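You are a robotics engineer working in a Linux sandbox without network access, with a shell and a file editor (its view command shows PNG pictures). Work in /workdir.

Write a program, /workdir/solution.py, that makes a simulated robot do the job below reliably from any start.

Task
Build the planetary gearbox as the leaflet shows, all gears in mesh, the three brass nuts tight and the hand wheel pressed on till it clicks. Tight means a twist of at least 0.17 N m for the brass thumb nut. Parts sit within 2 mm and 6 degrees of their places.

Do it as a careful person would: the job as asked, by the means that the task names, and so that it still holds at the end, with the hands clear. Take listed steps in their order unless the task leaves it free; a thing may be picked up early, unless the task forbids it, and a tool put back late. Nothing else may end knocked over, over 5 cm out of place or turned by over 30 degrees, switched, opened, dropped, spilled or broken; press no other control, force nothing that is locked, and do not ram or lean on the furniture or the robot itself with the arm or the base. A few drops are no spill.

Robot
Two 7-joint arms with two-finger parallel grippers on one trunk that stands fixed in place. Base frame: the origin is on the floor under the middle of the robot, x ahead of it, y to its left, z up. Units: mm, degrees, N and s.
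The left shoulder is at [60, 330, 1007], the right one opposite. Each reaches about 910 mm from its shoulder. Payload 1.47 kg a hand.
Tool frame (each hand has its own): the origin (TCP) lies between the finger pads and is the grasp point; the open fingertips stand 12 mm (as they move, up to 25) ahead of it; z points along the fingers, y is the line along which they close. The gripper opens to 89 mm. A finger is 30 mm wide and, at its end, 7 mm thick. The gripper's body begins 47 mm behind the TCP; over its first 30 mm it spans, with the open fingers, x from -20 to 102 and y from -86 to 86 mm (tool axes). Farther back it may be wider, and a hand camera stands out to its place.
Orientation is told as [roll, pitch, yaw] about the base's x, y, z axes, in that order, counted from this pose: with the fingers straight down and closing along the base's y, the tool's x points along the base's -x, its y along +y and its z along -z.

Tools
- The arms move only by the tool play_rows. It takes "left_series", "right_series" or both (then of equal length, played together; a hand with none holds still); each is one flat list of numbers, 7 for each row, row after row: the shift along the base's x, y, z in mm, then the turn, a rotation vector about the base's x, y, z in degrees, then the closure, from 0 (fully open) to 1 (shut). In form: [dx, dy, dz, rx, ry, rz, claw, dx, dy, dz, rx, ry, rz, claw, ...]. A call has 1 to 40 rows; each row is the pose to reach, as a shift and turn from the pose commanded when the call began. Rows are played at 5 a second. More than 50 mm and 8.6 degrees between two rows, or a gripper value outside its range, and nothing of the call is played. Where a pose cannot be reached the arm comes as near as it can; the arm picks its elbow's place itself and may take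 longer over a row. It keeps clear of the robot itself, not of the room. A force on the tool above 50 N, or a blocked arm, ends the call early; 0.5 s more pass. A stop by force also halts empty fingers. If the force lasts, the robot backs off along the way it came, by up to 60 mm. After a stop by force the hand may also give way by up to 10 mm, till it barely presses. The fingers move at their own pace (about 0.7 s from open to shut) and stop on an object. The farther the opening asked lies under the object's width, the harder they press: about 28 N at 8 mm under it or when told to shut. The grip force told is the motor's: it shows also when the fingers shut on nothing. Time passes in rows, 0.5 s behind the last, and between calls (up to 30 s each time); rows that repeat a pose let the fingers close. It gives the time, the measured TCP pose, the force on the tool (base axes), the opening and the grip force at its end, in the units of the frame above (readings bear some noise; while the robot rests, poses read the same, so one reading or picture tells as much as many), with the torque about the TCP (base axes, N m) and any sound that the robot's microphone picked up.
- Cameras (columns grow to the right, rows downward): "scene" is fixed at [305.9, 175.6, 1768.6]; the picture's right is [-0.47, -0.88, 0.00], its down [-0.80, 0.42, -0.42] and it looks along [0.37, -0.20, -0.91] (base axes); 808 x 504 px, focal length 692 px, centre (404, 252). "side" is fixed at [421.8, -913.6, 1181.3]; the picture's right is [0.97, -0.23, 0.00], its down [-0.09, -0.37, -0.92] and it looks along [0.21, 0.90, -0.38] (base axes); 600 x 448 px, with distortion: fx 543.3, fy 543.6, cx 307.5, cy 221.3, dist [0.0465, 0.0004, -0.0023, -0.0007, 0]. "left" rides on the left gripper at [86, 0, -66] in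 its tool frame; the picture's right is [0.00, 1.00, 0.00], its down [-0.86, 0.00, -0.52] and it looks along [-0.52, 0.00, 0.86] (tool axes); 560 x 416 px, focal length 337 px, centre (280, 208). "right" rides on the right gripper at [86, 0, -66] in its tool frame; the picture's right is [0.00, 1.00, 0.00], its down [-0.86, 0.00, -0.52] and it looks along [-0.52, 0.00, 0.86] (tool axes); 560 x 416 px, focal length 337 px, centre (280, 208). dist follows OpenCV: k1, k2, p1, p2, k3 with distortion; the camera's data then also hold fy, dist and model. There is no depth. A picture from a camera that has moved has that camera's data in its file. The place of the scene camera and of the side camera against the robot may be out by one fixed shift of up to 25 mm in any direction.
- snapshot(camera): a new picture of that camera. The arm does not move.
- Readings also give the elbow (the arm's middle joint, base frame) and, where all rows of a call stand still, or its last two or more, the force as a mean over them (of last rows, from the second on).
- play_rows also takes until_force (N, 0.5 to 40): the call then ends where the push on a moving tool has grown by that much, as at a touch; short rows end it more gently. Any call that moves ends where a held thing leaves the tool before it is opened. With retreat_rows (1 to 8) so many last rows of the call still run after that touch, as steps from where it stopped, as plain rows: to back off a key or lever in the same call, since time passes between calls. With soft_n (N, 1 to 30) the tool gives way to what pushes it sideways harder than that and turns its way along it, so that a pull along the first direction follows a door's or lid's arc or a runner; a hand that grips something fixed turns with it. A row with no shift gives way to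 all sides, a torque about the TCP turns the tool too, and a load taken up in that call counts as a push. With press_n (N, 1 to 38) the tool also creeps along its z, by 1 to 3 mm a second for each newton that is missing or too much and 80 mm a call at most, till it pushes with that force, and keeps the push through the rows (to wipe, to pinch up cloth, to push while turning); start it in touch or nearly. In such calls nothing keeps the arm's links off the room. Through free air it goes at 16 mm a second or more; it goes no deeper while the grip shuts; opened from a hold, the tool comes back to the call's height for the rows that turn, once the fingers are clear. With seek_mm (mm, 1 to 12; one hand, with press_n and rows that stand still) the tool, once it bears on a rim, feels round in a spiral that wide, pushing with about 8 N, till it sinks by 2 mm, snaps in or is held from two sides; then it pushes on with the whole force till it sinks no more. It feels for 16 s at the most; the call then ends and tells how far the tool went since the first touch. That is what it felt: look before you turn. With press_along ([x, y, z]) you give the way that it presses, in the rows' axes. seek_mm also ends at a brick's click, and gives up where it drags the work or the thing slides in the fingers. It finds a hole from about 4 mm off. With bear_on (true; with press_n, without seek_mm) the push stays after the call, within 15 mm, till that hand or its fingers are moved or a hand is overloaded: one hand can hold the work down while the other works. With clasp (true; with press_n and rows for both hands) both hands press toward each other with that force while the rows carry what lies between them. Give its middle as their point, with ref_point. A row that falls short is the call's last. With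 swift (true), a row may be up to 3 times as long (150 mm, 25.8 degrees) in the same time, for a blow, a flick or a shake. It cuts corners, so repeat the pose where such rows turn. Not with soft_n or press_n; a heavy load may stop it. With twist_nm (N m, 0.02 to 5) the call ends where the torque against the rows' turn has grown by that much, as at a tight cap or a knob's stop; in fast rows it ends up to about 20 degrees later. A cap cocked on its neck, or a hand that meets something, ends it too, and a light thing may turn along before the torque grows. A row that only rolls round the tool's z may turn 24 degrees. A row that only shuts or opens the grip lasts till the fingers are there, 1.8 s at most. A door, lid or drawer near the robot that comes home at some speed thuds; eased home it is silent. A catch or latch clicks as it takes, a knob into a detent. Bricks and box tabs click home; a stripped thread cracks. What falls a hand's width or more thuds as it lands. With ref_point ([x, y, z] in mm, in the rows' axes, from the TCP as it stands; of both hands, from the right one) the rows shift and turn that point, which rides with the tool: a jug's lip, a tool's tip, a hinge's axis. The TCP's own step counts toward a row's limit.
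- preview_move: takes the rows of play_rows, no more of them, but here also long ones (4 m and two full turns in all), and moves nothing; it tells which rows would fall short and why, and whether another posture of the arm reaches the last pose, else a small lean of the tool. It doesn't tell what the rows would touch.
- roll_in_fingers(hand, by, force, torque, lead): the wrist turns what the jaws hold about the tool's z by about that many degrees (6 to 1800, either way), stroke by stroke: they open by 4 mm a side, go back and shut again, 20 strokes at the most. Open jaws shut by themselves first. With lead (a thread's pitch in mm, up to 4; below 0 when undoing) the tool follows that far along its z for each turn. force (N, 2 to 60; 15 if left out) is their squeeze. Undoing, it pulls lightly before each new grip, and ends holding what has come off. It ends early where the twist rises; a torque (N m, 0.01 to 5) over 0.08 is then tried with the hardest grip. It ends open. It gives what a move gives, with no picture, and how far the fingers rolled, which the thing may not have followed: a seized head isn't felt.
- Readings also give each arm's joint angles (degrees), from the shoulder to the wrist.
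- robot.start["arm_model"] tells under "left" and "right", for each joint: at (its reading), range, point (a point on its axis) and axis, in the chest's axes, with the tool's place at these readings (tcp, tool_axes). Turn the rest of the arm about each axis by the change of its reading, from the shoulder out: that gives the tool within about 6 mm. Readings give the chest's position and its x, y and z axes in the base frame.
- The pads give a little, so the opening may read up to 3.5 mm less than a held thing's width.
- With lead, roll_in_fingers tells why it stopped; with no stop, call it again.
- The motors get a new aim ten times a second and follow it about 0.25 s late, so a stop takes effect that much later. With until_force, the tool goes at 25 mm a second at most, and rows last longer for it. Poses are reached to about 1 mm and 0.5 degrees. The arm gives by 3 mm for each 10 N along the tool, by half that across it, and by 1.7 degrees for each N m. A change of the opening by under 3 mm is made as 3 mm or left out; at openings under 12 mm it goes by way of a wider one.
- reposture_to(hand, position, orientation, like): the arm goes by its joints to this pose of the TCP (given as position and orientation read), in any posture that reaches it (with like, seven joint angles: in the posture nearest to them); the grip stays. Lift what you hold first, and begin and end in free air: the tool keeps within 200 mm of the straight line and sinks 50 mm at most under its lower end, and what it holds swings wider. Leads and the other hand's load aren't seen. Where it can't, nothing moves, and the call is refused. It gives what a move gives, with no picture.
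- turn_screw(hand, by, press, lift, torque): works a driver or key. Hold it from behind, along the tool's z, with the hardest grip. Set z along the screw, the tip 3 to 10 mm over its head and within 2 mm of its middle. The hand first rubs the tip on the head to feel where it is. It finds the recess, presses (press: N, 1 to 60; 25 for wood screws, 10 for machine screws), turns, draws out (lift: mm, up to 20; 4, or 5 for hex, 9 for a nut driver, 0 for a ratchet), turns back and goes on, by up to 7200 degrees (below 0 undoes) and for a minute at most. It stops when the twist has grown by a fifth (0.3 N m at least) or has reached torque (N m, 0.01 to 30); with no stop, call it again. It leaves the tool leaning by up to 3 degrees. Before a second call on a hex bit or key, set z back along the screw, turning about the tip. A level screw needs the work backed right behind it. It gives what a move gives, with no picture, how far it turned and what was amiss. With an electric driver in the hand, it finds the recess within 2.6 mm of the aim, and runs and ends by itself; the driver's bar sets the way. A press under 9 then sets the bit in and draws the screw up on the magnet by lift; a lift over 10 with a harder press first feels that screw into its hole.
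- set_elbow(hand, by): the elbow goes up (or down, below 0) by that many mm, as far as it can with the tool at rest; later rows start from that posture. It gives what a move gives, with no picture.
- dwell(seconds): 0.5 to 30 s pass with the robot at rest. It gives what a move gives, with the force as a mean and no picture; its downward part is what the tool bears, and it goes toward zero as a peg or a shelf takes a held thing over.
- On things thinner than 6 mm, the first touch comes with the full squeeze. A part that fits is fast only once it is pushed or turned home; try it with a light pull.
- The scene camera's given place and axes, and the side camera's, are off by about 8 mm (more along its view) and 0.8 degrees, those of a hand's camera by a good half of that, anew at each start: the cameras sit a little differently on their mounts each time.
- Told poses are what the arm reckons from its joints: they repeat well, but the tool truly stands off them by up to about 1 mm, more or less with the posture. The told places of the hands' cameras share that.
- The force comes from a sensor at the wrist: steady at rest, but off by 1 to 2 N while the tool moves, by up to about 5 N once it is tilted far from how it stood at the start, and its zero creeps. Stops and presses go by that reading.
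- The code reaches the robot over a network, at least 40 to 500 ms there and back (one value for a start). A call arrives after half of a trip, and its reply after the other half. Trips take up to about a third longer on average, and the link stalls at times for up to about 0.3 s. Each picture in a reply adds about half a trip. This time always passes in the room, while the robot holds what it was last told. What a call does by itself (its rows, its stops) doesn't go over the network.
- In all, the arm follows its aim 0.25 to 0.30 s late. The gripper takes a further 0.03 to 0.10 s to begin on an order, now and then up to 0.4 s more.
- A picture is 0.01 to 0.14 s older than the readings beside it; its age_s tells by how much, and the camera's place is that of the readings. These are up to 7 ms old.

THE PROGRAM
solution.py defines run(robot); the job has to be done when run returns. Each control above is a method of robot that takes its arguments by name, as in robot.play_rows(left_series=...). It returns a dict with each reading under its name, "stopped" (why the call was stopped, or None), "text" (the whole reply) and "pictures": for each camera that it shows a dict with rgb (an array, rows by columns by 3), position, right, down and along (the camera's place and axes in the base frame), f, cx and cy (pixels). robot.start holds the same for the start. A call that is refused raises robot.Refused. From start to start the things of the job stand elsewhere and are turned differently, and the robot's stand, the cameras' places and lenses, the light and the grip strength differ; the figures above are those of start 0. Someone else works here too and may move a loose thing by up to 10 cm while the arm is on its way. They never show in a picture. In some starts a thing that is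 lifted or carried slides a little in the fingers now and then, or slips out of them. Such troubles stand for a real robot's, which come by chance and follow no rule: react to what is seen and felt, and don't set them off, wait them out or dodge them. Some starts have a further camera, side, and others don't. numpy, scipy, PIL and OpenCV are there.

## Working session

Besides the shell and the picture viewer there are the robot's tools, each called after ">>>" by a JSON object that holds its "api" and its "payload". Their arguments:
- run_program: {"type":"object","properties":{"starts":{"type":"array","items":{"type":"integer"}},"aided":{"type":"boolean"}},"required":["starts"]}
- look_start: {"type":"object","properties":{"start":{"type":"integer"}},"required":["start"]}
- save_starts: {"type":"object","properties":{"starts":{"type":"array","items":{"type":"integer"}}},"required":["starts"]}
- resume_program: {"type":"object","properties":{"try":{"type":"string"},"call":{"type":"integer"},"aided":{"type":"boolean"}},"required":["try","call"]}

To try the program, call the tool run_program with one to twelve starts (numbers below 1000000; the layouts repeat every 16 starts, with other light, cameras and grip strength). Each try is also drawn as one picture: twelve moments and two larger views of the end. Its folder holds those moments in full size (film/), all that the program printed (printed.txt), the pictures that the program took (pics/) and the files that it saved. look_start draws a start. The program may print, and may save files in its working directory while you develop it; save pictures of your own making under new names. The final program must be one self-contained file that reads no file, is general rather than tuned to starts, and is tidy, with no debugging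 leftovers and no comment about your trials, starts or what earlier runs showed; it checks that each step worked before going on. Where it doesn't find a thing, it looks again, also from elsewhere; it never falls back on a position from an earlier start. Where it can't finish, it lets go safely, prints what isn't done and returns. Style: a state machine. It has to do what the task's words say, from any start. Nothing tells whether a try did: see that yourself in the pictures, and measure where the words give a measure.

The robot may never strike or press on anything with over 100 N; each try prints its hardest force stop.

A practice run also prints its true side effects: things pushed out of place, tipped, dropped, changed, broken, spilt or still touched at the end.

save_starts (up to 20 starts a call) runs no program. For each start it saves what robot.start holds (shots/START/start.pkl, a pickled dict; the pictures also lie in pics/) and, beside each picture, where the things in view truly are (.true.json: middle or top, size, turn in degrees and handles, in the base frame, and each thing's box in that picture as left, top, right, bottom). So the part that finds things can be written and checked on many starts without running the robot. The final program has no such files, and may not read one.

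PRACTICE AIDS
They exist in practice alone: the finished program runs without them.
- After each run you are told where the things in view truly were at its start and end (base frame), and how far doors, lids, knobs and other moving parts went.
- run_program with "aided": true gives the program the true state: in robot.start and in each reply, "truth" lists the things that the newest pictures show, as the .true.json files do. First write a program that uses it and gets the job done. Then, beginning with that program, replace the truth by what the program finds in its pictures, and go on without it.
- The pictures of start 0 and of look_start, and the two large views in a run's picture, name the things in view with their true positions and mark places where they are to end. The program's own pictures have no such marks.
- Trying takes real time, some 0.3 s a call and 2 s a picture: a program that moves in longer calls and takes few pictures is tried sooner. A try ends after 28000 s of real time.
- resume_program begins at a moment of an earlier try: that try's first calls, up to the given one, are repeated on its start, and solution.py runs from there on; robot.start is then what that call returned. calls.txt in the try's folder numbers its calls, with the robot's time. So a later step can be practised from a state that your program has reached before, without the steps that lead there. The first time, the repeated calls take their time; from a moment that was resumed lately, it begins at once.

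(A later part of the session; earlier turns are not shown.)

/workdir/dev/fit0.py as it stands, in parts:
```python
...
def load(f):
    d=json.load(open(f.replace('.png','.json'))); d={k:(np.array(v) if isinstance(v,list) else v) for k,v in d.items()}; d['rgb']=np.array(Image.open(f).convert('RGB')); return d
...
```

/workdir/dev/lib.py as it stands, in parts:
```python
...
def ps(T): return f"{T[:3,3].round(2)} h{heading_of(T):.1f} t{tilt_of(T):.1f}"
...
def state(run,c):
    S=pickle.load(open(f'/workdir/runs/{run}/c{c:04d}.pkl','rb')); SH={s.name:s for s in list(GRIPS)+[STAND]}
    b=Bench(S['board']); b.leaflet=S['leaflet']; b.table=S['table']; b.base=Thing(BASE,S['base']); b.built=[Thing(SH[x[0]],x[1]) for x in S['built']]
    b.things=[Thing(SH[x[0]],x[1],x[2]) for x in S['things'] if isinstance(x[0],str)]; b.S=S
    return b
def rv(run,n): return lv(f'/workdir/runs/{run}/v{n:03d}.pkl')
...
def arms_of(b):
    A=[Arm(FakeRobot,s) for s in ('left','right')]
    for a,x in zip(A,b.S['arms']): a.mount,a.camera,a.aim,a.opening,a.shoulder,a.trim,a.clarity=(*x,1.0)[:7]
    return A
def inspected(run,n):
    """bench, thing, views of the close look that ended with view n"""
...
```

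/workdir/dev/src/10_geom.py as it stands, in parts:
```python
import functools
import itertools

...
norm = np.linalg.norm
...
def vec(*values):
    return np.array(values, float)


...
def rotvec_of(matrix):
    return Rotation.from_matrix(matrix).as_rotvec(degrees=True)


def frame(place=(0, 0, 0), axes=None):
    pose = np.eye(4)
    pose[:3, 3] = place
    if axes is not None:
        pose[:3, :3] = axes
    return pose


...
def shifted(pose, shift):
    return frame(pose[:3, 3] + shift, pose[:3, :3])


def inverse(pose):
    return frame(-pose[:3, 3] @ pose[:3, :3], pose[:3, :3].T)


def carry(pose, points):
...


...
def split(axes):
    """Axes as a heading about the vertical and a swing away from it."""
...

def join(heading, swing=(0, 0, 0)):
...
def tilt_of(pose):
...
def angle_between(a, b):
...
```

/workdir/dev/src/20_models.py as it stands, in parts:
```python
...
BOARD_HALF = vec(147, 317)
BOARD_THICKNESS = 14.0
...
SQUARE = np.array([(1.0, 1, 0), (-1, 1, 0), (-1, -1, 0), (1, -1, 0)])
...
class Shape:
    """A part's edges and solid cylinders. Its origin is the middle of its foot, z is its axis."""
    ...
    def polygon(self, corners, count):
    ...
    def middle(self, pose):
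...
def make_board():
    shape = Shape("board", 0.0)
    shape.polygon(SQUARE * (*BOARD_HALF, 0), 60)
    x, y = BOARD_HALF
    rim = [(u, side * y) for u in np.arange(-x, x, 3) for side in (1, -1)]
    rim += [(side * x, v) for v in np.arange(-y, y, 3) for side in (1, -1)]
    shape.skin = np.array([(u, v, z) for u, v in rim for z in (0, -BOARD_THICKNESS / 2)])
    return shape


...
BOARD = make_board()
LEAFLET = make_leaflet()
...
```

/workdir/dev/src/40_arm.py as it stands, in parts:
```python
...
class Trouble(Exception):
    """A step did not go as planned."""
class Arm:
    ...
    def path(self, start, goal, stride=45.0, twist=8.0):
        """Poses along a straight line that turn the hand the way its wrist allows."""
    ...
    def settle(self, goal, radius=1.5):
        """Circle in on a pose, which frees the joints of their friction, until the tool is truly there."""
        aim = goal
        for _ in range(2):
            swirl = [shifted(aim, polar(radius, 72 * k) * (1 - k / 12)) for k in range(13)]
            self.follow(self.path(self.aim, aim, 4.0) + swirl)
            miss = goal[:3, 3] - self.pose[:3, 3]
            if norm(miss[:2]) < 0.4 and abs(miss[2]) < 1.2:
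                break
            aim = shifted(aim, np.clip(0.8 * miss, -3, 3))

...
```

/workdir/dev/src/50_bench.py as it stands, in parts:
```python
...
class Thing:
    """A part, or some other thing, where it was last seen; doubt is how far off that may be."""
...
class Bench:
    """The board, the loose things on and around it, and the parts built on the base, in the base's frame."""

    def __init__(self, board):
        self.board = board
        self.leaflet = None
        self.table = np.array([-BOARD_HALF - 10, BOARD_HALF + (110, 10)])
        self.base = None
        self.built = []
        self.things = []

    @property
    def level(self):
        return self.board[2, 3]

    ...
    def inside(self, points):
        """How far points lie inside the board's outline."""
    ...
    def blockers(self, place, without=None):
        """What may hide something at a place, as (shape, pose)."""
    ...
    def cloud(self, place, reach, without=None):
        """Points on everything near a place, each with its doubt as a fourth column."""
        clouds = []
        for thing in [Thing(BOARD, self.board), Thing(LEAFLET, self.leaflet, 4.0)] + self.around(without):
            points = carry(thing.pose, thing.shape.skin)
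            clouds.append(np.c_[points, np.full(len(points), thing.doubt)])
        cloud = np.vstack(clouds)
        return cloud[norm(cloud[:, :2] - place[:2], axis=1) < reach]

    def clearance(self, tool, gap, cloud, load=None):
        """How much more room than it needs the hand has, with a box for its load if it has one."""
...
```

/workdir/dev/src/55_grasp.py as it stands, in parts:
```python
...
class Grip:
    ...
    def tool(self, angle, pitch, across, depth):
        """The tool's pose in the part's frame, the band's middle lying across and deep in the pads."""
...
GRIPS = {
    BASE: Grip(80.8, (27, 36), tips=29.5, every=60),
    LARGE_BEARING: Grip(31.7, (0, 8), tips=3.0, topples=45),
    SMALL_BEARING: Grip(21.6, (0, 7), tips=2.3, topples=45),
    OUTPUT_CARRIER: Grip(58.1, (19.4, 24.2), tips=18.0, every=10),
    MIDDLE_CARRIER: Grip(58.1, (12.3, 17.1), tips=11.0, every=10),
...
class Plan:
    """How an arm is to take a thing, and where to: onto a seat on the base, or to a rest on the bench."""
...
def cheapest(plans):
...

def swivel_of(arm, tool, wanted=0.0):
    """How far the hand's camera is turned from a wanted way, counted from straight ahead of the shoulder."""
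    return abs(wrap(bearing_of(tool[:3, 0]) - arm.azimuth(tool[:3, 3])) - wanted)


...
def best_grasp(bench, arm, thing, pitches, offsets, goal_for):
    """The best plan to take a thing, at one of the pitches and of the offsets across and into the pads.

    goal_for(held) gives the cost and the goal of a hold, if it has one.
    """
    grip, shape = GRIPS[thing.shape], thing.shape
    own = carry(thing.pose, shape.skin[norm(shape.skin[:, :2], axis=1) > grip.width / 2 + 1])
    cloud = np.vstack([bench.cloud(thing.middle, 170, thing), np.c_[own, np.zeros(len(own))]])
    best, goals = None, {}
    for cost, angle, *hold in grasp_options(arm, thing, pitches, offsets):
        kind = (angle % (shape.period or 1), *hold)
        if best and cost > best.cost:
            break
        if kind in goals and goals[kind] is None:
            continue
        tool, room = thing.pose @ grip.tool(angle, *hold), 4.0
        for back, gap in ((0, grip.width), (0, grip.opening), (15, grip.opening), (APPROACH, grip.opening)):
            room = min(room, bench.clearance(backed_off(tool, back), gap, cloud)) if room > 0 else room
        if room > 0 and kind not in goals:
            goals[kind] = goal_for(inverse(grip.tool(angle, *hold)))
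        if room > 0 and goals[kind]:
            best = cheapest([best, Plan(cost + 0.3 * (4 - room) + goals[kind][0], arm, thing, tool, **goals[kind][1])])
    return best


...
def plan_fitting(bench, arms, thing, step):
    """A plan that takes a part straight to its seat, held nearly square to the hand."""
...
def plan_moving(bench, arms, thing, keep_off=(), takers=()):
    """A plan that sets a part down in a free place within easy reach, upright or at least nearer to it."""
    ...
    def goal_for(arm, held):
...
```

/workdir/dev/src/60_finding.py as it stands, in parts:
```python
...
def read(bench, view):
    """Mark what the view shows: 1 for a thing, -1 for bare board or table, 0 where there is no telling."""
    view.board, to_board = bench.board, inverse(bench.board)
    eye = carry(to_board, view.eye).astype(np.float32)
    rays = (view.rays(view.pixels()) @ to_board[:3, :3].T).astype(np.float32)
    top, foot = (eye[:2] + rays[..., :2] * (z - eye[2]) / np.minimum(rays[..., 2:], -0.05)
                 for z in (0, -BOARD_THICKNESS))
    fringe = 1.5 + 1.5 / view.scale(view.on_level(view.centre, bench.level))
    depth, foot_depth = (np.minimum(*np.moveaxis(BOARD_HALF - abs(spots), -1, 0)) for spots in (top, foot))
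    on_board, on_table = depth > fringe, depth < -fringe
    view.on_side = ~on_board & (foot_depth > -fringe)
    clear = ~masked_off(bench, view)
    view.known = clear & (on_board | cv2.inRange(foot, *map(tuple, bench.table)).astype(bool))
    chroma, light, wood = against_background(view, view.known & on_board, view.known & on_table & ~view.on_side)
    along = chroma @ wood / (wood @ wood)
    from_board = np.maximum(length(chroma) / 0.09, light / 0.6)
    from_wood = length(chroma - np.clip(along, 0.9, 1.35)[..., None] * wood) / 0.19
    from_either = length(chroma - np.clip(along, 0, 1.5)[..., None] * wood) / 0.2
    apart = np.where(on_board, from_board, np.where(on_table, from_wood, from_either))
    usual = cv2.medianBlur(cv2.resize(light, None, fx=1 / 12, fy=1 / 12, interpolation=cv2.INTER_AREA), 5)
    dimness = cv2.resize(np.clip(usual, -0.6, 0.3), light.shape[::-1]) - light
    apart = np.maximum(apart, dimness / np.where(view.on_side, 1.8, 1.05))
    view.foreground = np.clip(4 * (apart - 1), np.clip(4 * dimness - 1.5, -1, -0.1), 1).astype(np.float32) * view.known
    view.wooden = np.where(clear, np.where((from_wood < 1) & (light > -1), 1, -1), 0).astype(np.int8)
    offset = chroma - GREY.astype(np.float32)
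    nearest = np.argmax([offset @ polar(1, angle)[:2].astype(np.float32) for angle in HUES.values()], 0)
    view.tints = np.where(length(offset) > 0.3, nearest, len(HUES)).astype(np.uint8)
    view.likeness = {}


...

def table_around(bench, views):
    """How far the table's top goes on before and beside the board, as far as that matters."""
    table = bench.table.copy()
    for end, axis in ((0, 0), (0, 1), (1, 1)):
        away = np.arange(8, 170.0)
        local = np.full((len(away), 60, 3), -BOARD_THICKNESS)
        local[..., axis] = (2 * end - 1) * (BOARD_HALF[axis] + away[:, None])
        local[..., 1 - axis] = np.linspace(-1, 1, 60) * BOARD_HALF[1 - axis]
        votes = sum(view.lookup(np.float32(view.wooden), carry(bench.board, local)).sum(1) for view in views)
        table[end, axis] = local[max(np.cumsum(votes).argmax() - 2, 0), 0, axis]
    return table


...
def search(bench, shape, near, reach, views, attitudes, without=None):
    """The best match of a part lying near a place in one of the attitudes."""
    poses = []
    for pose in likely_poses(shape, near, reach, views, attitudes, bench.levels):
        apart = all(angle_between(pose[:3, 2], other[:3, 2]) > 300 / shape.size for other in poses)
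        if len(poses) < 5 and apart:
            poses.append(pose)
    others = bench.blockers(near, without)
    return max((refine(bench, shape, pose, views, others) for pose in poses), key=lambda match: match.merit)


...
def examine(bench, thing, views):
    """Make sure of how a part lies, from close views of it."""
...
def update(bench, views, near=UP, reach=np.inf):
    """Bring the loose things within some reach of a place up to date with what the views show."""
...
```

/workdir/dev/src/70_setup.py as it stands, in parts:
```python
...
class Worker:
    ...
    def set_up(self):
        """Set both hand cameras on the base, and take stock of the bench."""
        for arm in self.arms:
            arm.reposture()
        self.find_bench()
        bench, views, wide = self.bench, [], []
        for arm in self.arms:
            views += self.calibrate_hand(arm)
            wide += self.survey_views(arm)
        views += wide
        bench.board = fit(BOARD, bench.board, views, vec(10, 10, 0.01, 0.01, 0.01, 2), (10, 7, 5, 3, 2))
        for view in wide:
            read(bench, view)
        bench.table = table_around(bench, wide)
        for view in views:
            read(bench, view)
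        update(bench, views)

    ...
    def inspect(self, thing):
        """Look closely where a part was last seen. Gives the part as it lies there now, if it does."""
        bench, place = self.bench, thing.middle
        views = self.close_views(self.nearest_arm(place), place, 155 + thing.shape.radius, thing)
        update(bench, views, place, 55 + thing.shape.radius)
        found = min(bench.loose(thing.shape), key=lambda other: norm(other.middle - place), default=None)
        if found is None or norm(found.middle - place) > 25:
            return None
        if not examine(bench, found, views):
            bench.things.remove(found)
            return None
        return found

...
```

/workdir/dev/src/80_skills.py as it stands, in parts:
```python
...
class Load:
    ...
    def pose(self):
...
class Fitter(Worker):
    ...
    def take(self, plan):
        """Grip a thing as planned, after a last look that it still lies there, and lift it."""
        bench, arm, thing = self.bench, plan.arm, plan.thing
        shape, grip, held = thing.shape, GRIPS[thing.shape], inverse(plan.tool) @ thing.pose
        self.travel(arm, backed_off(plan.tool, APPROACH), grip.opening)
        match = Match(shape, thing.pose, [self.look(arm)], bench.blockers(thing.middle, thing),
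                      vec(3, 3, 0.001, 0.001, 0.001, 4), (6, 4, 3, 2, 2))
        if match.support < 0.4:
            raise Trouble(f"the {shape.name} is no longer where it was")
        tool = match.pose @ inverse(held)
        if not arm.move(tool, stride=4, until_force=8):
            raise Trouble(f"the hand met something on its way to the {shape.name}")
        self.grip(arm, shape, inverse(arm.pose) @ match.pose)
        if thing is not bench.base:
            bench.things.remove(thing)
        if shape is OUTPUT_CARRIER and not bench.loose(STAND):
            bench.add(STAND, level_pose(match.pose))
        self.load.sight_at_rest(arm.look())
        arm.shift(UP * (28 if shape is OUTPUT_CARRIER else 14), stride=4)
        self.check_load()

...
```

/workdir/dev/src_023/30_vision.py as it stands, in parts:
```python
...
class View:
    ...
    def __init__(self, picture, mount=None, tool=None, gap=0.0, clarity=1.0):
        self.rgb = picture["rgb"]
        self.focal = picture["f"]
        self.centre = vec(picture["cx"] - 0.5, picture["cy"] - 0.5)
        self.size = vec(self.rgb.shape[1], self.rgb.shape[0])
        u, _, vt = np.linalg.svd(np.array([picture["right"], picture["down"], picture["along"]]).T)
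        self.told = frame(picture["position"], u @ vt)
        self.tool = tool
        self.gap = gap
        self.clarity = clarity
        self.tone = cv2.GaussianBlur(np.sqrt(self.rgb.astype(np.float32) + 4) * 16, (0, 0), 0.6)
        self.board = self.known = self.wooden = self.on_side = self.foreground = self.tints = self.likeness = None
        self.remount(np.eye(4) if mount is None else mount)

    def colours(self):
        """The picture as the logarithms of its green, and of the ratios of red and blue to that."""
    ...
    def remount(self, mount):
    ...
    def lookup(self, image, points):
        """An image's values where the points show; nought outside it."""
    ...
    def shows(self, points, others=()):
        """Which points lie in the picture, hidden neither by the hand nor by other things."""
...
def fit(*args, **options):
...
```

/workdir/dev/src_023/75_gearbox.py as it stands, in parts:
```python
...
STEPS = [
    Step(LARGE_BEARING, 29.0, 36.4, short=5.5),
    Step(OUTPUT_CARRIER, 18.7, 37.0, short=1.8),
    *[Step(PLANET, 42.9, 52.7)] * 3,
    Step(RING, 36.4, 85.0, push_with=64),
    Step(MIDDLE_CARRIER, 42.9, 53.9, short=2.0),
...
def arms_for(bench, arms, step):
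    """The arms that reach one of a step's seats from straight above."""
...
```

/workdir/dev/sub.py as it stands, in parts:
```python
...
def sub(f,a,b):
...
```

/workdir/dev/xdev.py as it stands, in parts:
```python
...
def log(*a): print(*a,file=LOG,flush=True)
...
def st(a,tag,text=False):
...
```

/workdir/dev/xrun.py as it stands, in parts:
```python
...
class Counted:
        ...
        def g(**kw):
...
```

View /tmp/a.png

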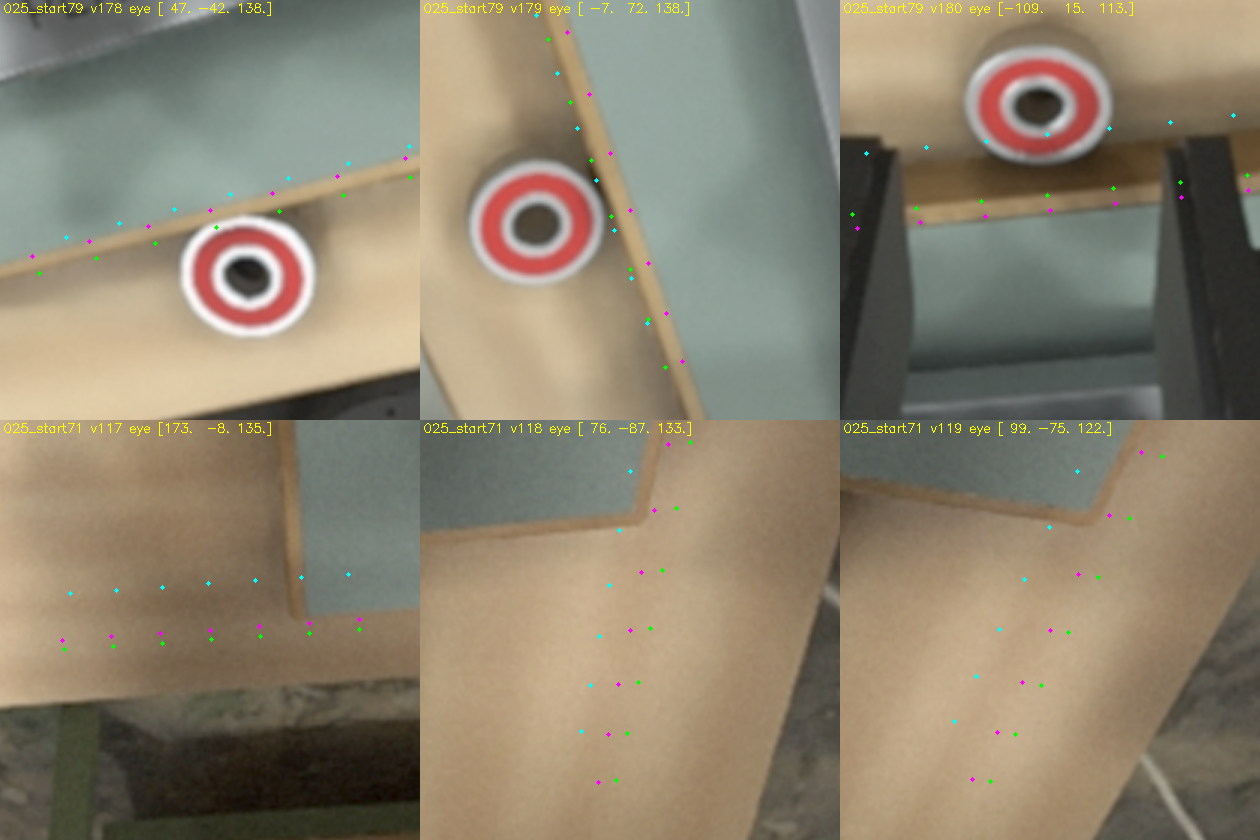

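```bash
cd /workdir/dev; grep -n "BOARD_HALF" src/*.py t_*.py lib.py | cut -c1-150; cat t_plan.py; cat t_exam.py; cat t_take.py; ls ../runs | tr '\n' ' '; du -sh ../runs; df -h /workdir | tail -1
```

```text
src/20_models.py:6:BOARD_HALF = vec(147, 317)
src/20_models.py:165:    shape.polygon(SQUARE * (*BOARD_HALF, 0), 60)
src/20_models.py:166:    x, y = BOARD_HALF
src/30_vision.py:71:        over = (abs(carry(inverse(self.board), np.array([points, crossings]))[..., :2]) < BOARD_HALF).all(-1)
src/50_bench.py:38:        self.table = np.array([-BOARD_HALF - 10, BOARD_HALF + (110, 10)])
src/50_bench.py:55:        return (BOARD_HALF - abs(carry(inverse(self.board), points)[..., :2])).min(-1)
src/50_bench.py:182:        grid = np.array([(x, y, 0.0) for x in np.arange(35 - BOARD_HALF[0], BOARD_HALF[0], 12)
src/50_bench.py:183:                         for y in np.arange(-BOARD_HALF[1] - 130, BOARD_HALF[1] + 131, 12)])
src/60_finding.py:48:        middle = view.eye + (vec(*corners.mean(0), spots[0, 2]) - view.eye) * 2 * BOARD_HALF[1] / norm(long)
src/60_finding.py:49:        if abs(norm(short) / norm(long) - BOARD_HALF[0] / BOARD_HALF[1]) < 0.05:
src/60_finding.py:66:    places = carry(board, np.array([(BOARD_HALF[0] + x, y, -BOARD_THICKNESS)
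src/60_finding.py:87:    depth, foot_depth = (np.minimum(*np.moveaxis(BOARD_HALF - abs(spots), -1, 0)) for spots in (top, foot))
src/60_finding.py:133:        local[..., axis] = (2 * end - 1) * (BOARD_HALF[axis] + away[:, None])
src/60_finding.py:134:        local[..., 1 - axis] = np.linspace(-1, 1, 60) * BOARD_HALF[1 - axis]
src/75_gearbox.py:142:    depth, width = BOARD_HALF - 64
t_plan.py:7:    b.table=np.array([[510-B[0,3],-BOARD_HALF[1]-150],[BOARD_HALF[0]+110,BOARD_HALF[1]+150]])
from lib import *
SH={s.name:s for s in list(GRIPS)+[STAND]}
class FR:
    def __init__(s,i): s.start=pickle.load(open(f'/workdir/shots/{i}/start.pkl','rb'))
def bench_of(s):
    B,L,P,F=pickle.load(open(f'/workdir/dev/found{s}.pkl','rb')); b=Bench(B); b.leaflet=L; b.base=Thing(BASE,P)
    b.table=np.array([[510-B[0,3],-BOARD_HALF[1]-150],[BOARD_HALF[0]+110,BOARD_HALF[1]+150]])
    b.things=[Thing(SH[n],p) for n,p,d in F if n in SH and p[0,3]<890]
    return b,[Arm(FR(s),x) for x in ('left','right')]
def desc(p):
    h=inverse(p.tool)@p.thing.pose
    return f"{p.arm.side[0]}{np.degrees(np.arctan2(h[0,2],-h[2,2])):.0f}"
def moved(b,p):
    T=p.rest@inverse(p.tool)@p.thing.pose; t=tilt_of(T); sh=p.thing.shape
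    if t<GRIPS[sh].topples+1: T=frame(sh.middle(T),join(heading_of(T)))
    else: T=frame(T[:3,3],join(heading_of(T),unit(swing_to(T[:3,2]))*(40 if t<70 else 90)))
    p.thing.pose=shifted(T,UP*(float(b.floor(sh.middle(T)))-sh.lowest(T))); return f"{desc(p)}>{t:.0f}"
if __name__=='__main__':
  for s in map(int,sys.argv[1:]):
    b,arms=bench_of(s); out=[]; t0=time.time()
    place,crowd=work_places(b,arms)[0]; out.append(f"{place[:2,3].round()}")
    for t in crowd:
        p=plan_moving(b,arms,t,[Thing(BASE,place)]); out.append('clr '+t.shape.name[:4]+(' FAIL' if not p else moved(b,p)))
    p=plan_shifting_base(b,arms,place); out.append('base '+(desc(p) if p else 'FAIL')); b.base.pose=place
    for st in STEPS:
        c=sorted(b.loose(st.shape),key=lambda t:norm(t.middle-b.base.middle)); o=st.shape.name[:2]+st.shape.name.split()[-1][:2]+':'
        if not c: b.built.append(Thing(st.shape,seats_for(b,st)[0])); out.append(o+'none'); continue
        t=c[0]
        for k in range(5):
            p=plan_fitting(b,arms,t,st)
            if p: o+=p.arm.side[0]+(f"t{tilt_of(t.pose):.0f}" if tilt_of(t.pose)>3 else ''); break
            q=plan_moving(b,arms,t)
            if not q: break
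            o+=moved(b,q)+','
        if not p: o+=f'FAIL{t.middle.round()}t{tilt_of(t.pose):.0f}'
        b.things.remove(t); b.built.append(Thing(st.shape,p.seat if p else seats_for(b,st)[0])); out.append(o)
    print(s,f'{time.time()-t0:.0f}s',' '.join(out),flush=True)
exec(open('/workdir/dev/lib.py').read())
# examine anew what was seen leaning, or is a nut or wheel; print where the outcome differs
for run in sys.argv[1:]:
    out=[]
    for l in open(f'/workdir/runs/{run}/log.txt'):
        m=re.match(r'\s+inspect (.*) v(\d+) \[([-\d. ]+)\] h\S+ t([\d.]+)',l)
        if not m or (float(m.group(4))<3 and m.group(1) not in ('nut','hand wheel')): continue
        b,t,V=inspected(run,int(m.group(2))); old=t.pose; ok=examine(b,t,V)
        d=norm(t.shape.middle(old)-t.middle); a=angle_between(old[:3,2],t.pose[:3,2])
        out.append('.' if ok and d<0.8 and a<3 else f" {t.shape.name} v{m.group(2)} {ok} t{tilt_of(old):.0f}->{tilt_of(t.pose):.0f} d{(t.middle-t.shape.middle(old)).round(1)} ")
    print(run,''.join(out),flush=True)
exec(open('/workdir/dev/lib.py').read())
# replay the last look of every take
for run in sys.argv[1:]:
    for f in sorted(glob.glob(f'/workdir/runs/{run}/c0*.pkl')):
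        b=state(run,int(f[-8:-4])); S=b.S
        if S['state'] not in('fetch','move_part') or S['plan'][1] is None: continue
        x=S['things'][S['plan'][1]]; t=min(b.things,key=lambda t:norm(t.pose-x[1]))
        v=rv(run,S['npic']+1); read(b,v)
        m=Match(t.shape,t.pose,[v],b.blockers(t.middle,t),vec(3,3,.001,.001,.001,4),(6,4,3,2,2))
        if m.support<0.58 or b.inside(t.middle)<0 and tilt_of(t.pose)>20: print(run,v and S['npic']+1,t.shape.name,'t%.0f in%.0f s%.2f f%.2f'%(tilt_of(t.pose),b.inside(t.middle),m.support,m.fill),m.likely)
002_start0 003_start0 004_start0 005_start0 006_start0 007_start0 008_start16 008_start17 008_start18 008_start19 008_start20 008_start21 008_start22 008_start23 009_start0 010_start0 011_start0 012_start0 013_start0 013_start1 013_start2 013_start3 013_start4 013_start5 013_start6 013_start7 014_start1 014_start10 014_start11 014_start12 014_start13 014_start14 014_start15 014_start2 014_start5 014_start6 014_start8 014_start9 015_start8 016_start0 017_start0 018_start0 019_start0 019_start10 019_start12 019_start13 019_start3 020_start3 021_start36 022_start33 022_start34 022_start37 022_start38 022_start39 022_start40 022_start41 022_start42 022_start43 022_start46 022_start47 023_start48 023_start50 023_start51 023_start52 023_start54 023_start57 023_start58 023_start60 023_start61 023_start62 023_start63 024_start10 025_start64 025_start65 025_start67 025_start69 025_start70 025_start71 025_start72 025_start73 025_start74 025_start75 025_start79 6.2G	../runs
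/dev/vda        252G  7.7G   74G  10% /
```

```bash
cd /workdir/dev; cat > /tmp/t_edge.py <<'E'
exec(open('/workdir/dev/lib.py').read())
for d in sorted(glob.glob('/workdir/runs/025_*')):
    run=os.path.basename(d); out=[]
    for l in open(d+'/log.txt'):
        m=re.match(r'\s+inspect (.*) v(\d+) \[([-\d. ]+)\]',l)
        if not m: continue
        p=np.array(m.group(3).split(),float)
        b=state(run,min(int(f[-8:-4]) for f in glob.glob(d+'/c0*.pkl')))
        if abs(b.inside(p))>35: continue
        try: b,t,V=inspected(run,int(m.group(2)))
        except ValueError: continue
        loc=carry(inverse(b.board),p); ax=int(np.argmin(BOARD_HALF-abs(loc[:2]))); sg=np.sign(loc[ax])
        ds=np.arange(-5,5.01,.25); P=np.zeros((len(ds),40,3)); P[...,ax]=sg*(BOARD_HALF[ax]+ds[:,None]); P[...,1-ax]=np.clip(loc[1-ax]+np.linspace(-50,50,40),-BOARD_HALF[1-ax]+5,BOARD_HALF[1-ax]-5)
        W=carry(b.board,P); r=[]
        for v in V:
            _,ch=v.colours(); g=v.lookup(np.float32(ch[...,0]-ch[...,1]),W); ok=v.shows(W[20],b.blockers(p))
            if ok.sum()<8: r.append(np.nan); continue
            prof=np.median(g[:,ok],1); r.append(ds[4:-4][np.argmax(prof[8:]-prof[:-8])])
        out.append(f"{m.group(1)[:6]}:{'xy'[ax]}{int(sg)} {r[0]:.1f}/{r[1]:.1f}")
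    print(run,ps(b.board),' | '.join(out))
E
python3 /tmp/t_edge.py
```

```text
025_start64 [700.44 -71.3  754.6 ] h0.0 t0.0 planet:x-1 -0.5/0.0 | planet:x-1 -0.8/0.0 | planet:y1 0.2/1.0 | planet:y1 1.0/1.0 | nut:x-1 -1.0/-1.0 | nut:x1 0.8/1.0 | nut:x-1 -1.0/-0.8
025_start65 [ 699.35 -120.25  754.  ] h0.1 t0.0 large :x1 0.0/0.0
025_start67 [ 699.8  -121.99  753.6 ] h-0.0 t0.0 planet:y1 1.8/1.2 | planet:y1 1.8/1.2 | small :x-1 -0.8/-0.2 | nut:x-1 -0.8/-0.5 | spacer:x-1 -0.5/-0.2 | hand w:y-1 -1.0/-1.0
025_start69 [698.72 -19.83 752.9 ] h0.2 t0.0 large :x-1 -2.5/-2.2 | planet:y1 0.0/0.5 | cover:y-1 nan/-0.2 | small :x-1 0.0/0.0 | nut:x-1 -1.8/-2.2 | nut:x-1 -2.5/-2.5 | nut:x-1 -0.8/-0.8 | nut:x-1 -0.8/-0.8
025_start70 [ 699.82 -169.33  753.8 ] h0.0 t0.0 large :x-1 -0.8/-0.5 | planet:y1 -0.5/-0.5 | planet:y1 -0.8/-0.8 | input :x-1 -1.0/-0.5 | small :x-1 -0.8/-0.5 | nut:x-1 -0.8/-0.5 | hand w:y-1 0.0/-0.2
025_start71 [700.04 -70.38 753.7 ] h0.3 t0.0 small :x-1 0.0/0.0 | large :x-1 -2.0/-1.5 | planet:x1 0.0/0.0 | planet:y1 2.2/1.5 | planet:y1 2.0/1.2 | planet:y1 2.0/1.5 | planet:y1 2.2/1.5 | planet:y1 2.2/1.0 | planet:y1 1.5/1.2 | planet:y1 1.5/1.5 | planet:y1 2.0/1.8 | planet:y1 2.0/1.8 | planet:y1 2.0/1.5
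025_start72 [699.87 -71.61 753.7 ] h0.0 t0.0 large :x-1 -0.5/-0.8 | output:x-1 -0.8/-0.8 | planet:x1 0.5/0.2 | planet:x-1 -1.0/-0.8 | cover:y-1 -1.0/-0.8 | small :x-1 -0.5/-1.0 | nut:x-1 -1.0/-0.5 | nut:x1 0.5/0.2 | hand w:y-1 -1.2/-1.5
025_start73 [681.47  45.68 752.6 ] h0.4 t0.0 large :x-1 -1.0/-2.2 | planet:x-1 -2.8/-2.8 | middle:y-1 -0.2/0.0 | planet:x-1 -3.0/-3.0 | planet:y1 -0.5/-0.5 | ring:y1 -1.0/nan | cover:y-1 0.5/1.8 | small :x-1 -0.2/-0.8 | small :x-1 -0.2/-0.2 | nut:x-1 0.0/-1.0 | spacer:x1 2.2/2.2
025_start74 [699.21  29.49 753.7 ] h-0.1 t0.0 small :x-1 -0.5/-1.0 | large :x-1 -1.5/-1.0 | planet:x-1 -0.8/-1.2 | planet:y1 0.0/-0.2 | ring:y1 0.5/0.5 | nut:x-1 -0.8/-1.0 | nut:y-1 -0.5/-0.2
025_start75 [700.99 -71.92 753.2 ] h-0.3 t0.0 large :x-1 2.5/2.5 | planet:x1 -1.8/-2.0 | ring:y1 1.8/1.8 | input :y-1 -0.2/-0.5 | cover:y-1 -1.8/-1.5 | small :x-1 0.8/1.0 | nut:y-1 -0.5/-0.2 | nut:y-1 -0.8/-1.5 | spacer:x-1 2.8/2.5 | hand w:x-1 0.0/0.2
025_start79 [ 699.26 -170.83  753.6 ] h-0.1 t0.0 large :x-1 -0.5/-0.5 | middle:x-1 -0.5/-0.8 | planet:y1 1.0/1.0 | planet:y1 0.8/0.8 | cover:y-1 nan/nan | small :x-1 -0.5/-0.5 | small :x-1 -0.2/-0.5 | small :x-1 -0.2/-0.5 | small :x-1 -0.2/-0.5 | small :x-1 0.0/-0.8 | nut:x-1 -1.0/-0.8
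```

```bash
cd /workdir/dev; cp -r src src_025; cat sub.py; cat > /tmp/e.py <<'E'
from sub import sub
sub(10,"import functools\n","import copy\nimport functools\n")
sub(20,"BOARD_HALF = vec(147, 317)\n","BOARD_HALF = vec(150, 320)\nGREEN_HALF = BOARD_HALF - 3\n")
sub(20,'''    shape = Shape("board", 0.0)
    shape.polygon(SQUARE * (*BOARD_HALF, 0), 60)
    x, y = BOARD_HALF
    rim = [(u, side * y) for u in np.arange(-x, x, 3) for side in (1, -1)]
    rim += [(side * x, v) for v in np.arange(-y, y, 3) for side in (1, -1)]
''','''    """The board has a green top in a narrow wooden rim."""
    shape = Shape("board", 0.0)
    shape.polygon(SQUARE * (*GREEN_HALF, 0), 100)
    x, y = BOARD_HALF
    rim = [(u, side * y) for u in np.arange(-x, x + 1, 2) for side in (1, -1)]
    rim += [(side * x, v) for v in np.arange(-y, y + 1, 2) for side in (1, -1)]
''')
sub(60,"* 2 * BOARD_HALF[1] / norm(long)","* 2 * GREEN_HALF[1] / norm(long)")
sub(60,"- BOARD_HALF[0] / BOARD_HALF[1]) < 0.05","- GREEN_HALF[0] / GREEN_HALF[1]) < 0.05")
sub(60,"np.array([(BOARD_HALF[0] + x, y, -BOARD_THICKNESS)","np.array([(GREEN_HALF[0] + x, y, -BOARD_THICKNESS)")
sub(60,"    depth, foot_depth = (np.minimum(*np.moveaxis(BOARD_HALF - abs(spots), -1, 0)) for spots in (top, foot))\n",
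"    depth, foot_depth = (np.minimum(*np.moveaxis(GREEN_HALF - abs(spots), -1, 0)) for spots in (top, foot))\n")
sub(60,"    view.wooden = np.where(clear,","    view.woodiness = np.uint8(100 * np.clip(along, 0, 1))\n    view.wooden = np.where(clear,")
sub(30,"        self.board = self.known = self.wooden = self.on_side = self.foreground = self.tints = self.likeness = None\n",
"        self.board = self.known = self.on_side = self.wooden = self.woodiness = None\n        self.foreground = self.tints = self.likeness = None\n")
sub(60,'''def table_around(bench, views):''','''def align_board(bench, views, turn_slack=0.001, others=()):
    """Set the board on the border between green and wood that the views show, and read them anew."""
    borders = [copy.copy(view) for view in views]
    for border in borders:
        border.tone = np.dstack([np.float32(border.woodiness)] * 2)
    bench.board = fit(BOARD, bench.board, borders, vec(5, 5, 0.001, 0.001, 0.001, turn_slack), (10, 7, 5, 3, 2), others)
    for view in views:
        read(bench, view)


def table_around(bench, views):''')
sub(75,"BOARD_HALF - 64","BOARD_HALF - 67")
sub(70,'''        bench.board = fit(BOARD, bench.board, views, vec(10, 10, 0.01, 0.01, 0.01, 2), (10, 7, 5, 3, 2))
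        for view in wide:
            read(bench, view)
''','''        for _ in range(2):
            align_board(bench, views, turn_slack=2)
''')
sub(70,'''        update(bench, views, place, 55 + thing.shape.radius)
''','''        if abs(bench.inside(place)) < 40 + thing.shape.radius:
            align_board(bench, views, others=bench.blockers(place))
        update(bench, views, place, 55 + thing.shape.radius)
''')
E
PYTHONPATH=. python3 /tmp/e.py
cat > /tmp/t_edge.py <<'E'
exec(open('/workdir/dev/lib.py').read())
def meas(b,p,V):
    H=GREEN_HALF
    loc=carry(inverse(b.board),p); ax=int(np.argmin(H-abs(loc[:2]))); sg=np.sign(loc[ax])
    ds=np.arange(-5,5.01,.25); P=np.zeros((len(ds),40,3)); P[...,ax]=sg*(H[ax]+ds[:,None]); P[...,1-ax]=np.clip(loc[1-ax]+np.linspace(-50,50,40),-H[1-ax]+5,H[1-ax]-5)
    W=carry(b.board,P); r=[]
    for v in V:
        _,ch=v.colours(); g=v.lookup(np.float32(ch[...,0]-ch[...,1]),W); ok=v.shows(W[20],b.blockers(p))
        if ok.sum()<8: continue
        prof=np.median(g[:,ok],1); r.append(ds[4:-4][np.argmax(prof[8:]-prof[:-8])])
    return np.mean(r) if r else np.nan
for run in sys.argv[1:]:
    d='/workdir/runs/'+run; out=[]
    b0=state(run,min(int(f[-8:-4]) for f in glob.glob(d+'/c0*.pkl'))); A=arms_of(b0); V=[]
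    for n in range(1,b0.S['npic']+1):
        side=pickle.load(open(f'{d}/v{n:03d}.pkl','rb'))['side']; v=rv(run,n); v.remount(A[side=='right'].mount); read(b0,v); V.append(v)
    old=b0.board; t0=time.time()
    for _ in range(2): align_board(b0,V,2)
    t0=time.time()-t0
    for l in open(d+'/log.txt'):
        m=re.match(r'\s+inspect (.*) v(\d+) \[([-\d. ]+)\]',l)
        if not m: continue
        p=np.array(m.group(3).split(),float)
        if abs(b0.inside(p))>45: continue
        try: b,t,V=inspected(run,int(m.group(2)))
        except ValueError: continue
        e0=meas(b,p,V); b.board=shifted(b0.board,(b.board-old)[:3,3]); e1=meas(b,p,V)
        for v in V: read(b,v)
        B=b.board; align_board(b,V,others=b.blockers(p)); e2=meas(b,p,V)
        out.append(f"{e0:.1f}>{e1:.1f}>{e2:.1f}({norm((B-b.board)[:3,3]):.1f})")
    print(run,f'{t0:.0f}s',ps(old),ps(b0.board),' '.join(out),flush=True)
E
python3 /tmp/t_edge.py 025_start64 025_start67 025_start69 025_start71 025_start73 > /tmp/o1 & python3 /tmp/t_edge.py 025_start75 025_start79 025_start72 025_start74 025_start70 >/tmp/o2; wait; cat /tmp/o1 /tmp/o2
```

```text
import os
def sub(f,a,b):
    f=[os.path.join('/workdir/dev/src',x) for x in os.listdir('/workdir/dev/src') if x.startswith(str(f))][0]
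    s=open(f).read(); assert s.count(a)==1,(f,a[:60],s.count(a)); open(f,'w').write(s.replace(a,b))
025_start64 3s [700.44 -71.3  754.6 ] h0.0 t0.0 [700.99 -70.83 754.6 ] h0.0 t0.0 0.5>-0.1>0.0(0.3) -0.2>0.2>0.1(0.8) -0.4>0.1>0.0(0.2) -0.2>0.0>0.0(0.4) -0.9>-0.1>0.1(0.5) 0.6>0.4>0.1(0.4) 1.0>0.6>0.1(0.4) 0.6>0.1>0.1(0.3) -1.0>-0.5>0.0(0.4) 0.9>0.4>0.1(0.3) -0.9>-0.2>0.0(0.6) -0.9>-0.5>0.0(0.6)
025_start67 3s [ 699.8  -121.99  753.6 ] h-0.0 t0.0 [ 699.93 -121.17  753.6 ] h-0.2 t0.0 0.2>0.4>0.0(0.3) 1.5>0.4>-0.1(0.7) 1.8>0.6>-0.1(0.7) 1.5>0.9>0.2(0.9) -0.5>-0.6>0.1(0.7) -0.6>-0.4>0.1(0.5) 0.5>0.2>0.0(1.0) -0.4>-0.8>0.1(0.8) -1.0>0.0>0.0(1.0)
025_start69 3s [698.72 -19.83 752.9 ] h0.2 t0.0 [699.5  -19.44 752.9 ] h0.1 t0.0 -2.4>-1.1>0.1(1.4) 0.2>-0.6>0.4(1.5) -0.9>-1.0>0.0(1.6) -0.2>0.0>0.0(0.6) 0.0>0.0>-0.2(0.9) -2.0>-1.1>0.0(1.1) -2.5>-1.5>0.0(1.5) -0.4>-0.2>0.0(0.7) -0.4>-0.1>-0.1(0.9) -0.2>-0.1>0.0(0.9) -0.5>-0.4>-0.1(0.8) -0.8>-0.2>0.0(0.5) -0.8>-0.2>0.0(0.3) -0.8>-0.1>-0.1(0.1) -1.0>-0.4>0.2(0.6)
025_start71 3s [700.04 -70.38 753.7 ] h0.3 t0.0 [700.33 -70.03 753.7 ] h0.3 t0.0 0.0>0.4>0.1(0.2) -1.8>-1.5>0.1(3.0) 0.0>-0.2>0.0(0.3) 1.9>1.6>-0.4(3.2) 1.6>1.4>-0.1(3.3) 1.8>1.4>0.0(3.2) 1.9>1.6>0.1(3.1) 1.6>1.1>-0.1(2.9) 1.4>1.1>-0.1(2.9) 1.5>1.2>-0.1(3.1) 1.9>1.5>-0.1(3.3) 1.9>1.6>-0.1(3.2) 1.8>1.4>0.0(2.8)
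025_start73 3s [681.47  45.68 752.6 ] h0.4 t0.0 [683.24  44.66 752.6 ] h0.6 t0.0 -1.6>0.2>0.2(0.0) -2.8>-1.2>0.1(2.4) -0.1>2.8>0.4(3.5) -3.0>-2.0>0.0(2.3) -0.5>0.2>0.2(1.7) -1.0>-0.2>0.0(1.9) 1.1>0.2>-0.6(3.2) -0.5>1.4>0.1(1.2) -0.2>1.8>0.2(1.4) -0.5>1.6>-0.1(2.2) 2.2>0.5>0.0(0.5)
025_start75 1s [698.56 -71.96 753.82] h-0.1 t0.0 [699.53 -71.03 753.82] h-0.4 t0.0 2.5>3.8>0.2(3.7) -1.9>-2.9>-0.1(3.5) 0.9>-0.1>0.0(5.0) 0.5>-0.5>0.1(4.4) 1.8>0.8>0.1(4.8) -0.4>0.6>-0.1(0.7) -1.6>-0.8>0.5(1.4) 0.9>1.9>0.1(1.7) -0.4>0.6>-0.2(0.7) -1.1>-0.1>0.2(0.5) 2.6>3.6>0.1(3.5) 0.1>1.1>0.2(0.8)
025_start79 3s [ 699.26 -170.83  753.6 ] h-0.1 t0.0 [ 700.15 -169.69  753.6 ] h-0.1 t0.0 -0.5>0.4>0.0(0.4) -0.6>0.4>0.1(1.2) 1.0>-0.2>0.1(0.4) 0.8>-0.4>0.0(0.5) 1.2>0.1>0.1(0.4) -0.9>0.4>0.1(0.2) nan>nan>nan(0.3) -0.5>0.5>0.0(0.4) -0.4>0.6>0.1(0.5) -0.4>0.6>0.1(0.5) -0.4>0.5>0.0(0.5) -0.4>0.6>0.0(0.5) -1.1>0.1>0.0(0.1) -0.9>-0.2>0.0(0.4)
025_start72 3s [699.87 -71.61 753.7 ] h0.0 t0.0 [700.22 -71.07 753.7 ] h-0.1 t0.0 -0.6>0.1>0.1(0.5) -0.8>-0.5>0.0(0.5) 0.4>0.0>0.1(1.4) -0.9>0.0>0.1(0.4) 0.4>-0.1>0.1(0.4) -0.9>-0.4>0.6(1.1) -0.8>-0.5>0.0(0.5) -0.8>-0.6>0.1(0.9) -0.5>-0.6>0.0(1.0) 0.4>0.4>0.1(1.2) -0.8>0.0>0.1(0.2) -1.4>-0.8>0.0(1.1)
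025_start74 4s [699.21  29.49 753.7 ] h-0.1 t0.0 [699.99  29.46 753.7 ] h-0.2 t0.0 -0.8>-0.1>0.0(0.2) -1.2>-0.2>0.2(0.4) 0.8>0.2>0.1(0.1) -1.0>0.1>0.1(0.3) -0.1>-0.2>0.1(0.8) 0.2>0.0>0.2(1.0) 0.5>0.6>-0.2(1.1) -0.9>-0.9>0.0(0.8) -0.5>-0.2>0.1(1.2) -0.4>-0.6>-0.1(1.0)
025_start70 4s [ 699.82 -169.33  753.8 ] h0.0 t0.0 [ 700.59 -169.2   753.8 ] h-0.1 t0.0 -0.6>-0.4>0.0(0.4) 0.5>0.0>0.2(0.6) -0.5>-0.8>0.0(0.9) -0.8>-0.5>0.2(1.0) 0.1>0.2>-0.4(0.9) -0.8>-0.1>0.1(0.2) -0.2>0.8>0.0(0.8) -0.6>-0.5>0.1(0.8) -0.6>0.1>-0.1(0.1) -0.1>0.5>0.0(1.2)
```

```bash
cd /workdir/dev; cat > /tmp/e.py <<'E'
from sub import sub
sub(50,'''        self.things = []

    @property
    def level''','''        self.things = []
        self.bumps = []

    @property
    def level''')
sub(50,'''    """The board, the loose things on and around it, and the parts built on the base, in the base's frame."""
''','''    """The board, the loose things on and around it, and the parts built on the base, in the base's frame.

    Bumps are the grasps in which a hand has met something since it last took a part.
    """
''')
sub(50,"[Thing(BOARD, self.board), Thing(LEAFLET","[Thing(BOARD, self.board, 0.5), Thing(LEAFLET")
sub(55,'''    goal_for(held) gives the cost and the goal of a hold, if it has one.
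    """
    grip, shape = GRIPS[thing.shape], thing.shape
''','''    goal_for(held) gives the cost and the goal of a hold, if it has one. After a bump, more room is wanted.
    """
    grip, shape, wanted = GRIPS[thing.shape], thing.shape, 4.0 + 2 * len(bench.bumps)
''')
sub(55,"grip.tool(angle, *hold), 4.0\n","grip.tool(angle, *hold), wanted\n")
sub(55,'''            best = cheapest([best, Plan(cost + 0.3 * (4 - room) + goals[kind][0], arm, thing, tool, **goals[kind][1])])
''','''            cost += 0.3 * (wanted - room) + 3 * sum(apart(tool, bump) < 3 for bump in bench.bumps) + goals[kind][0]
            best = cheapest([best, Plan(cost, arm, thing, tool, **goals[kind][1])])
''')
sub(55,'''def swivel_of(''','''def apart(tool, other):
    """About how far the fingertips of two hands are from each other."""
    miss = inverse(other) @ tool
    return norm(miss[:3, 3]) + norm(rotvec_of(miss[:3, :3])) / 4


def swivel_of(''')
sub(80,'''            raise Trouble(f"the hand met something on its way to the {shape.name}")
''','''            bench.bumps.append(plan.tool)
            raise Trouble(f"the hand met something on its way to the {shape.name}")
        bench.bumps = []
''')
sub(60,'''        apart = all(angle_between(pose[:3, 2], other[:3, 2]) > 300 / shape.size for other in poses)
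        if len(poses) < 5 and apart:''','''        if len(poses) < 5 and all(angle_between(pose[:3, 2], other[:3, 2]) > 300 / shape.size for other in poses):''')
sub(60,'''    apart = np.where(on_board, from_board, np.where(on_table, from_wood, from_either))
''','''    odd = np.where(on_board, from_board, np.where(on_table, from_wood, from_either))
''')
sub(60,'''    apart = np.maximum(apart, dimness / np.where(view.on_side, 1.8, 1.05))
    view.foreground = np.clip(4 * (apart - 1),''','''    odd = np.maximum(odd, dimness / np.where(view.on_side, 1.8, 1.05))
    view.foreground = np.clip(4 * (odd - 1),''')
E
PYTHONPATH=. python3 /tmp/e.py
cat > t_edge.py <<'E'
exec(open('/workdir/dev/lib.py').read())
# re-plan every take near the board's edge with the board aligned anew
def desc(b,p):
    if not p: return 'NONE'
    h=inverse(p.tool)@p.thing.pose; g=GRIPS[p.thing.shape]; c=b.cloud(p.thing.middle,170,p.thing)
    return f"{'fit' if p.seat is not None else 'mv'} p{np.degrees(np.arctan2(h[0,2],-h[2,2])):.0f} r{min(b.clearance(p.tool,w,c) for w in (g.width,g.opening)):.1f}"
for run in sys.argv[1:]:
    d='/workdir/runs/'+run; out=[]; seen=[]
    for l in open(d+'/log.txt'):
        m=re.match(r'\s+inspect (.*) v(\d+) \[([-\d. ]+)\]',l)
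        if not m: continue
        p=np.array(m.group(3).split(),float)
        if any(norm(p-q)<2 for q in seen): continue
        seen.append(p)
        b=state(run,min(int(f[-8:-4]) for f in glob.glob(d+'/c0*.pkl')))
        if abs(b.inside(p))>50: continue
        try: b,t,V=inspected(run,int(m.group(2)))
        except ValueError: continue
        if abs(b.inside(t.middle))>t.shape.radius+12: continue
        align_board(b,V,others=b.blockers(p)); old=t.pose; ok=examine(b,t,V); A=arms_of(b); st=STEPS[min(len(b.built),len(STEPS)-1)]
        P=plan_fitting(b,A,t,st) if st.shape is t.shape and b.S['placed'] else None
        P=P or plan_moving(b,A,t,[],arms_for(b,A,st) if b.S['placed'] else []) or plan_moving(b,A,t)
        mv=norm(t.shape.middle(old)-t.middle)
        out.append(f"{t.shape.name[:6]} t{tilt_of(t.pose):.0f}{'' if ok else ' UNSURE'}{'' if mv<.8 else ' moved%.1f'%mv} {desc(b,P)}"+(f" v{m.group(2)}" if not P or not ok else ''))
    print(run[4:],' | '.join(out),flush=True)
E
python3 t_edge.py $(cd ../runs; ls -d 025_* 022_start3*) > /tmp/o1 2>&1 & python3 t_edge.py $(cd ../runs; ls -d 023_* 022_start4*) >/tmp/o2 2>&1; wait; cat /tmp/o1 /tmp/o2
```

```text
Still running in the background as job /tmp/bash_jobs.1000/77ad43c96849 (pid 21297).
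```

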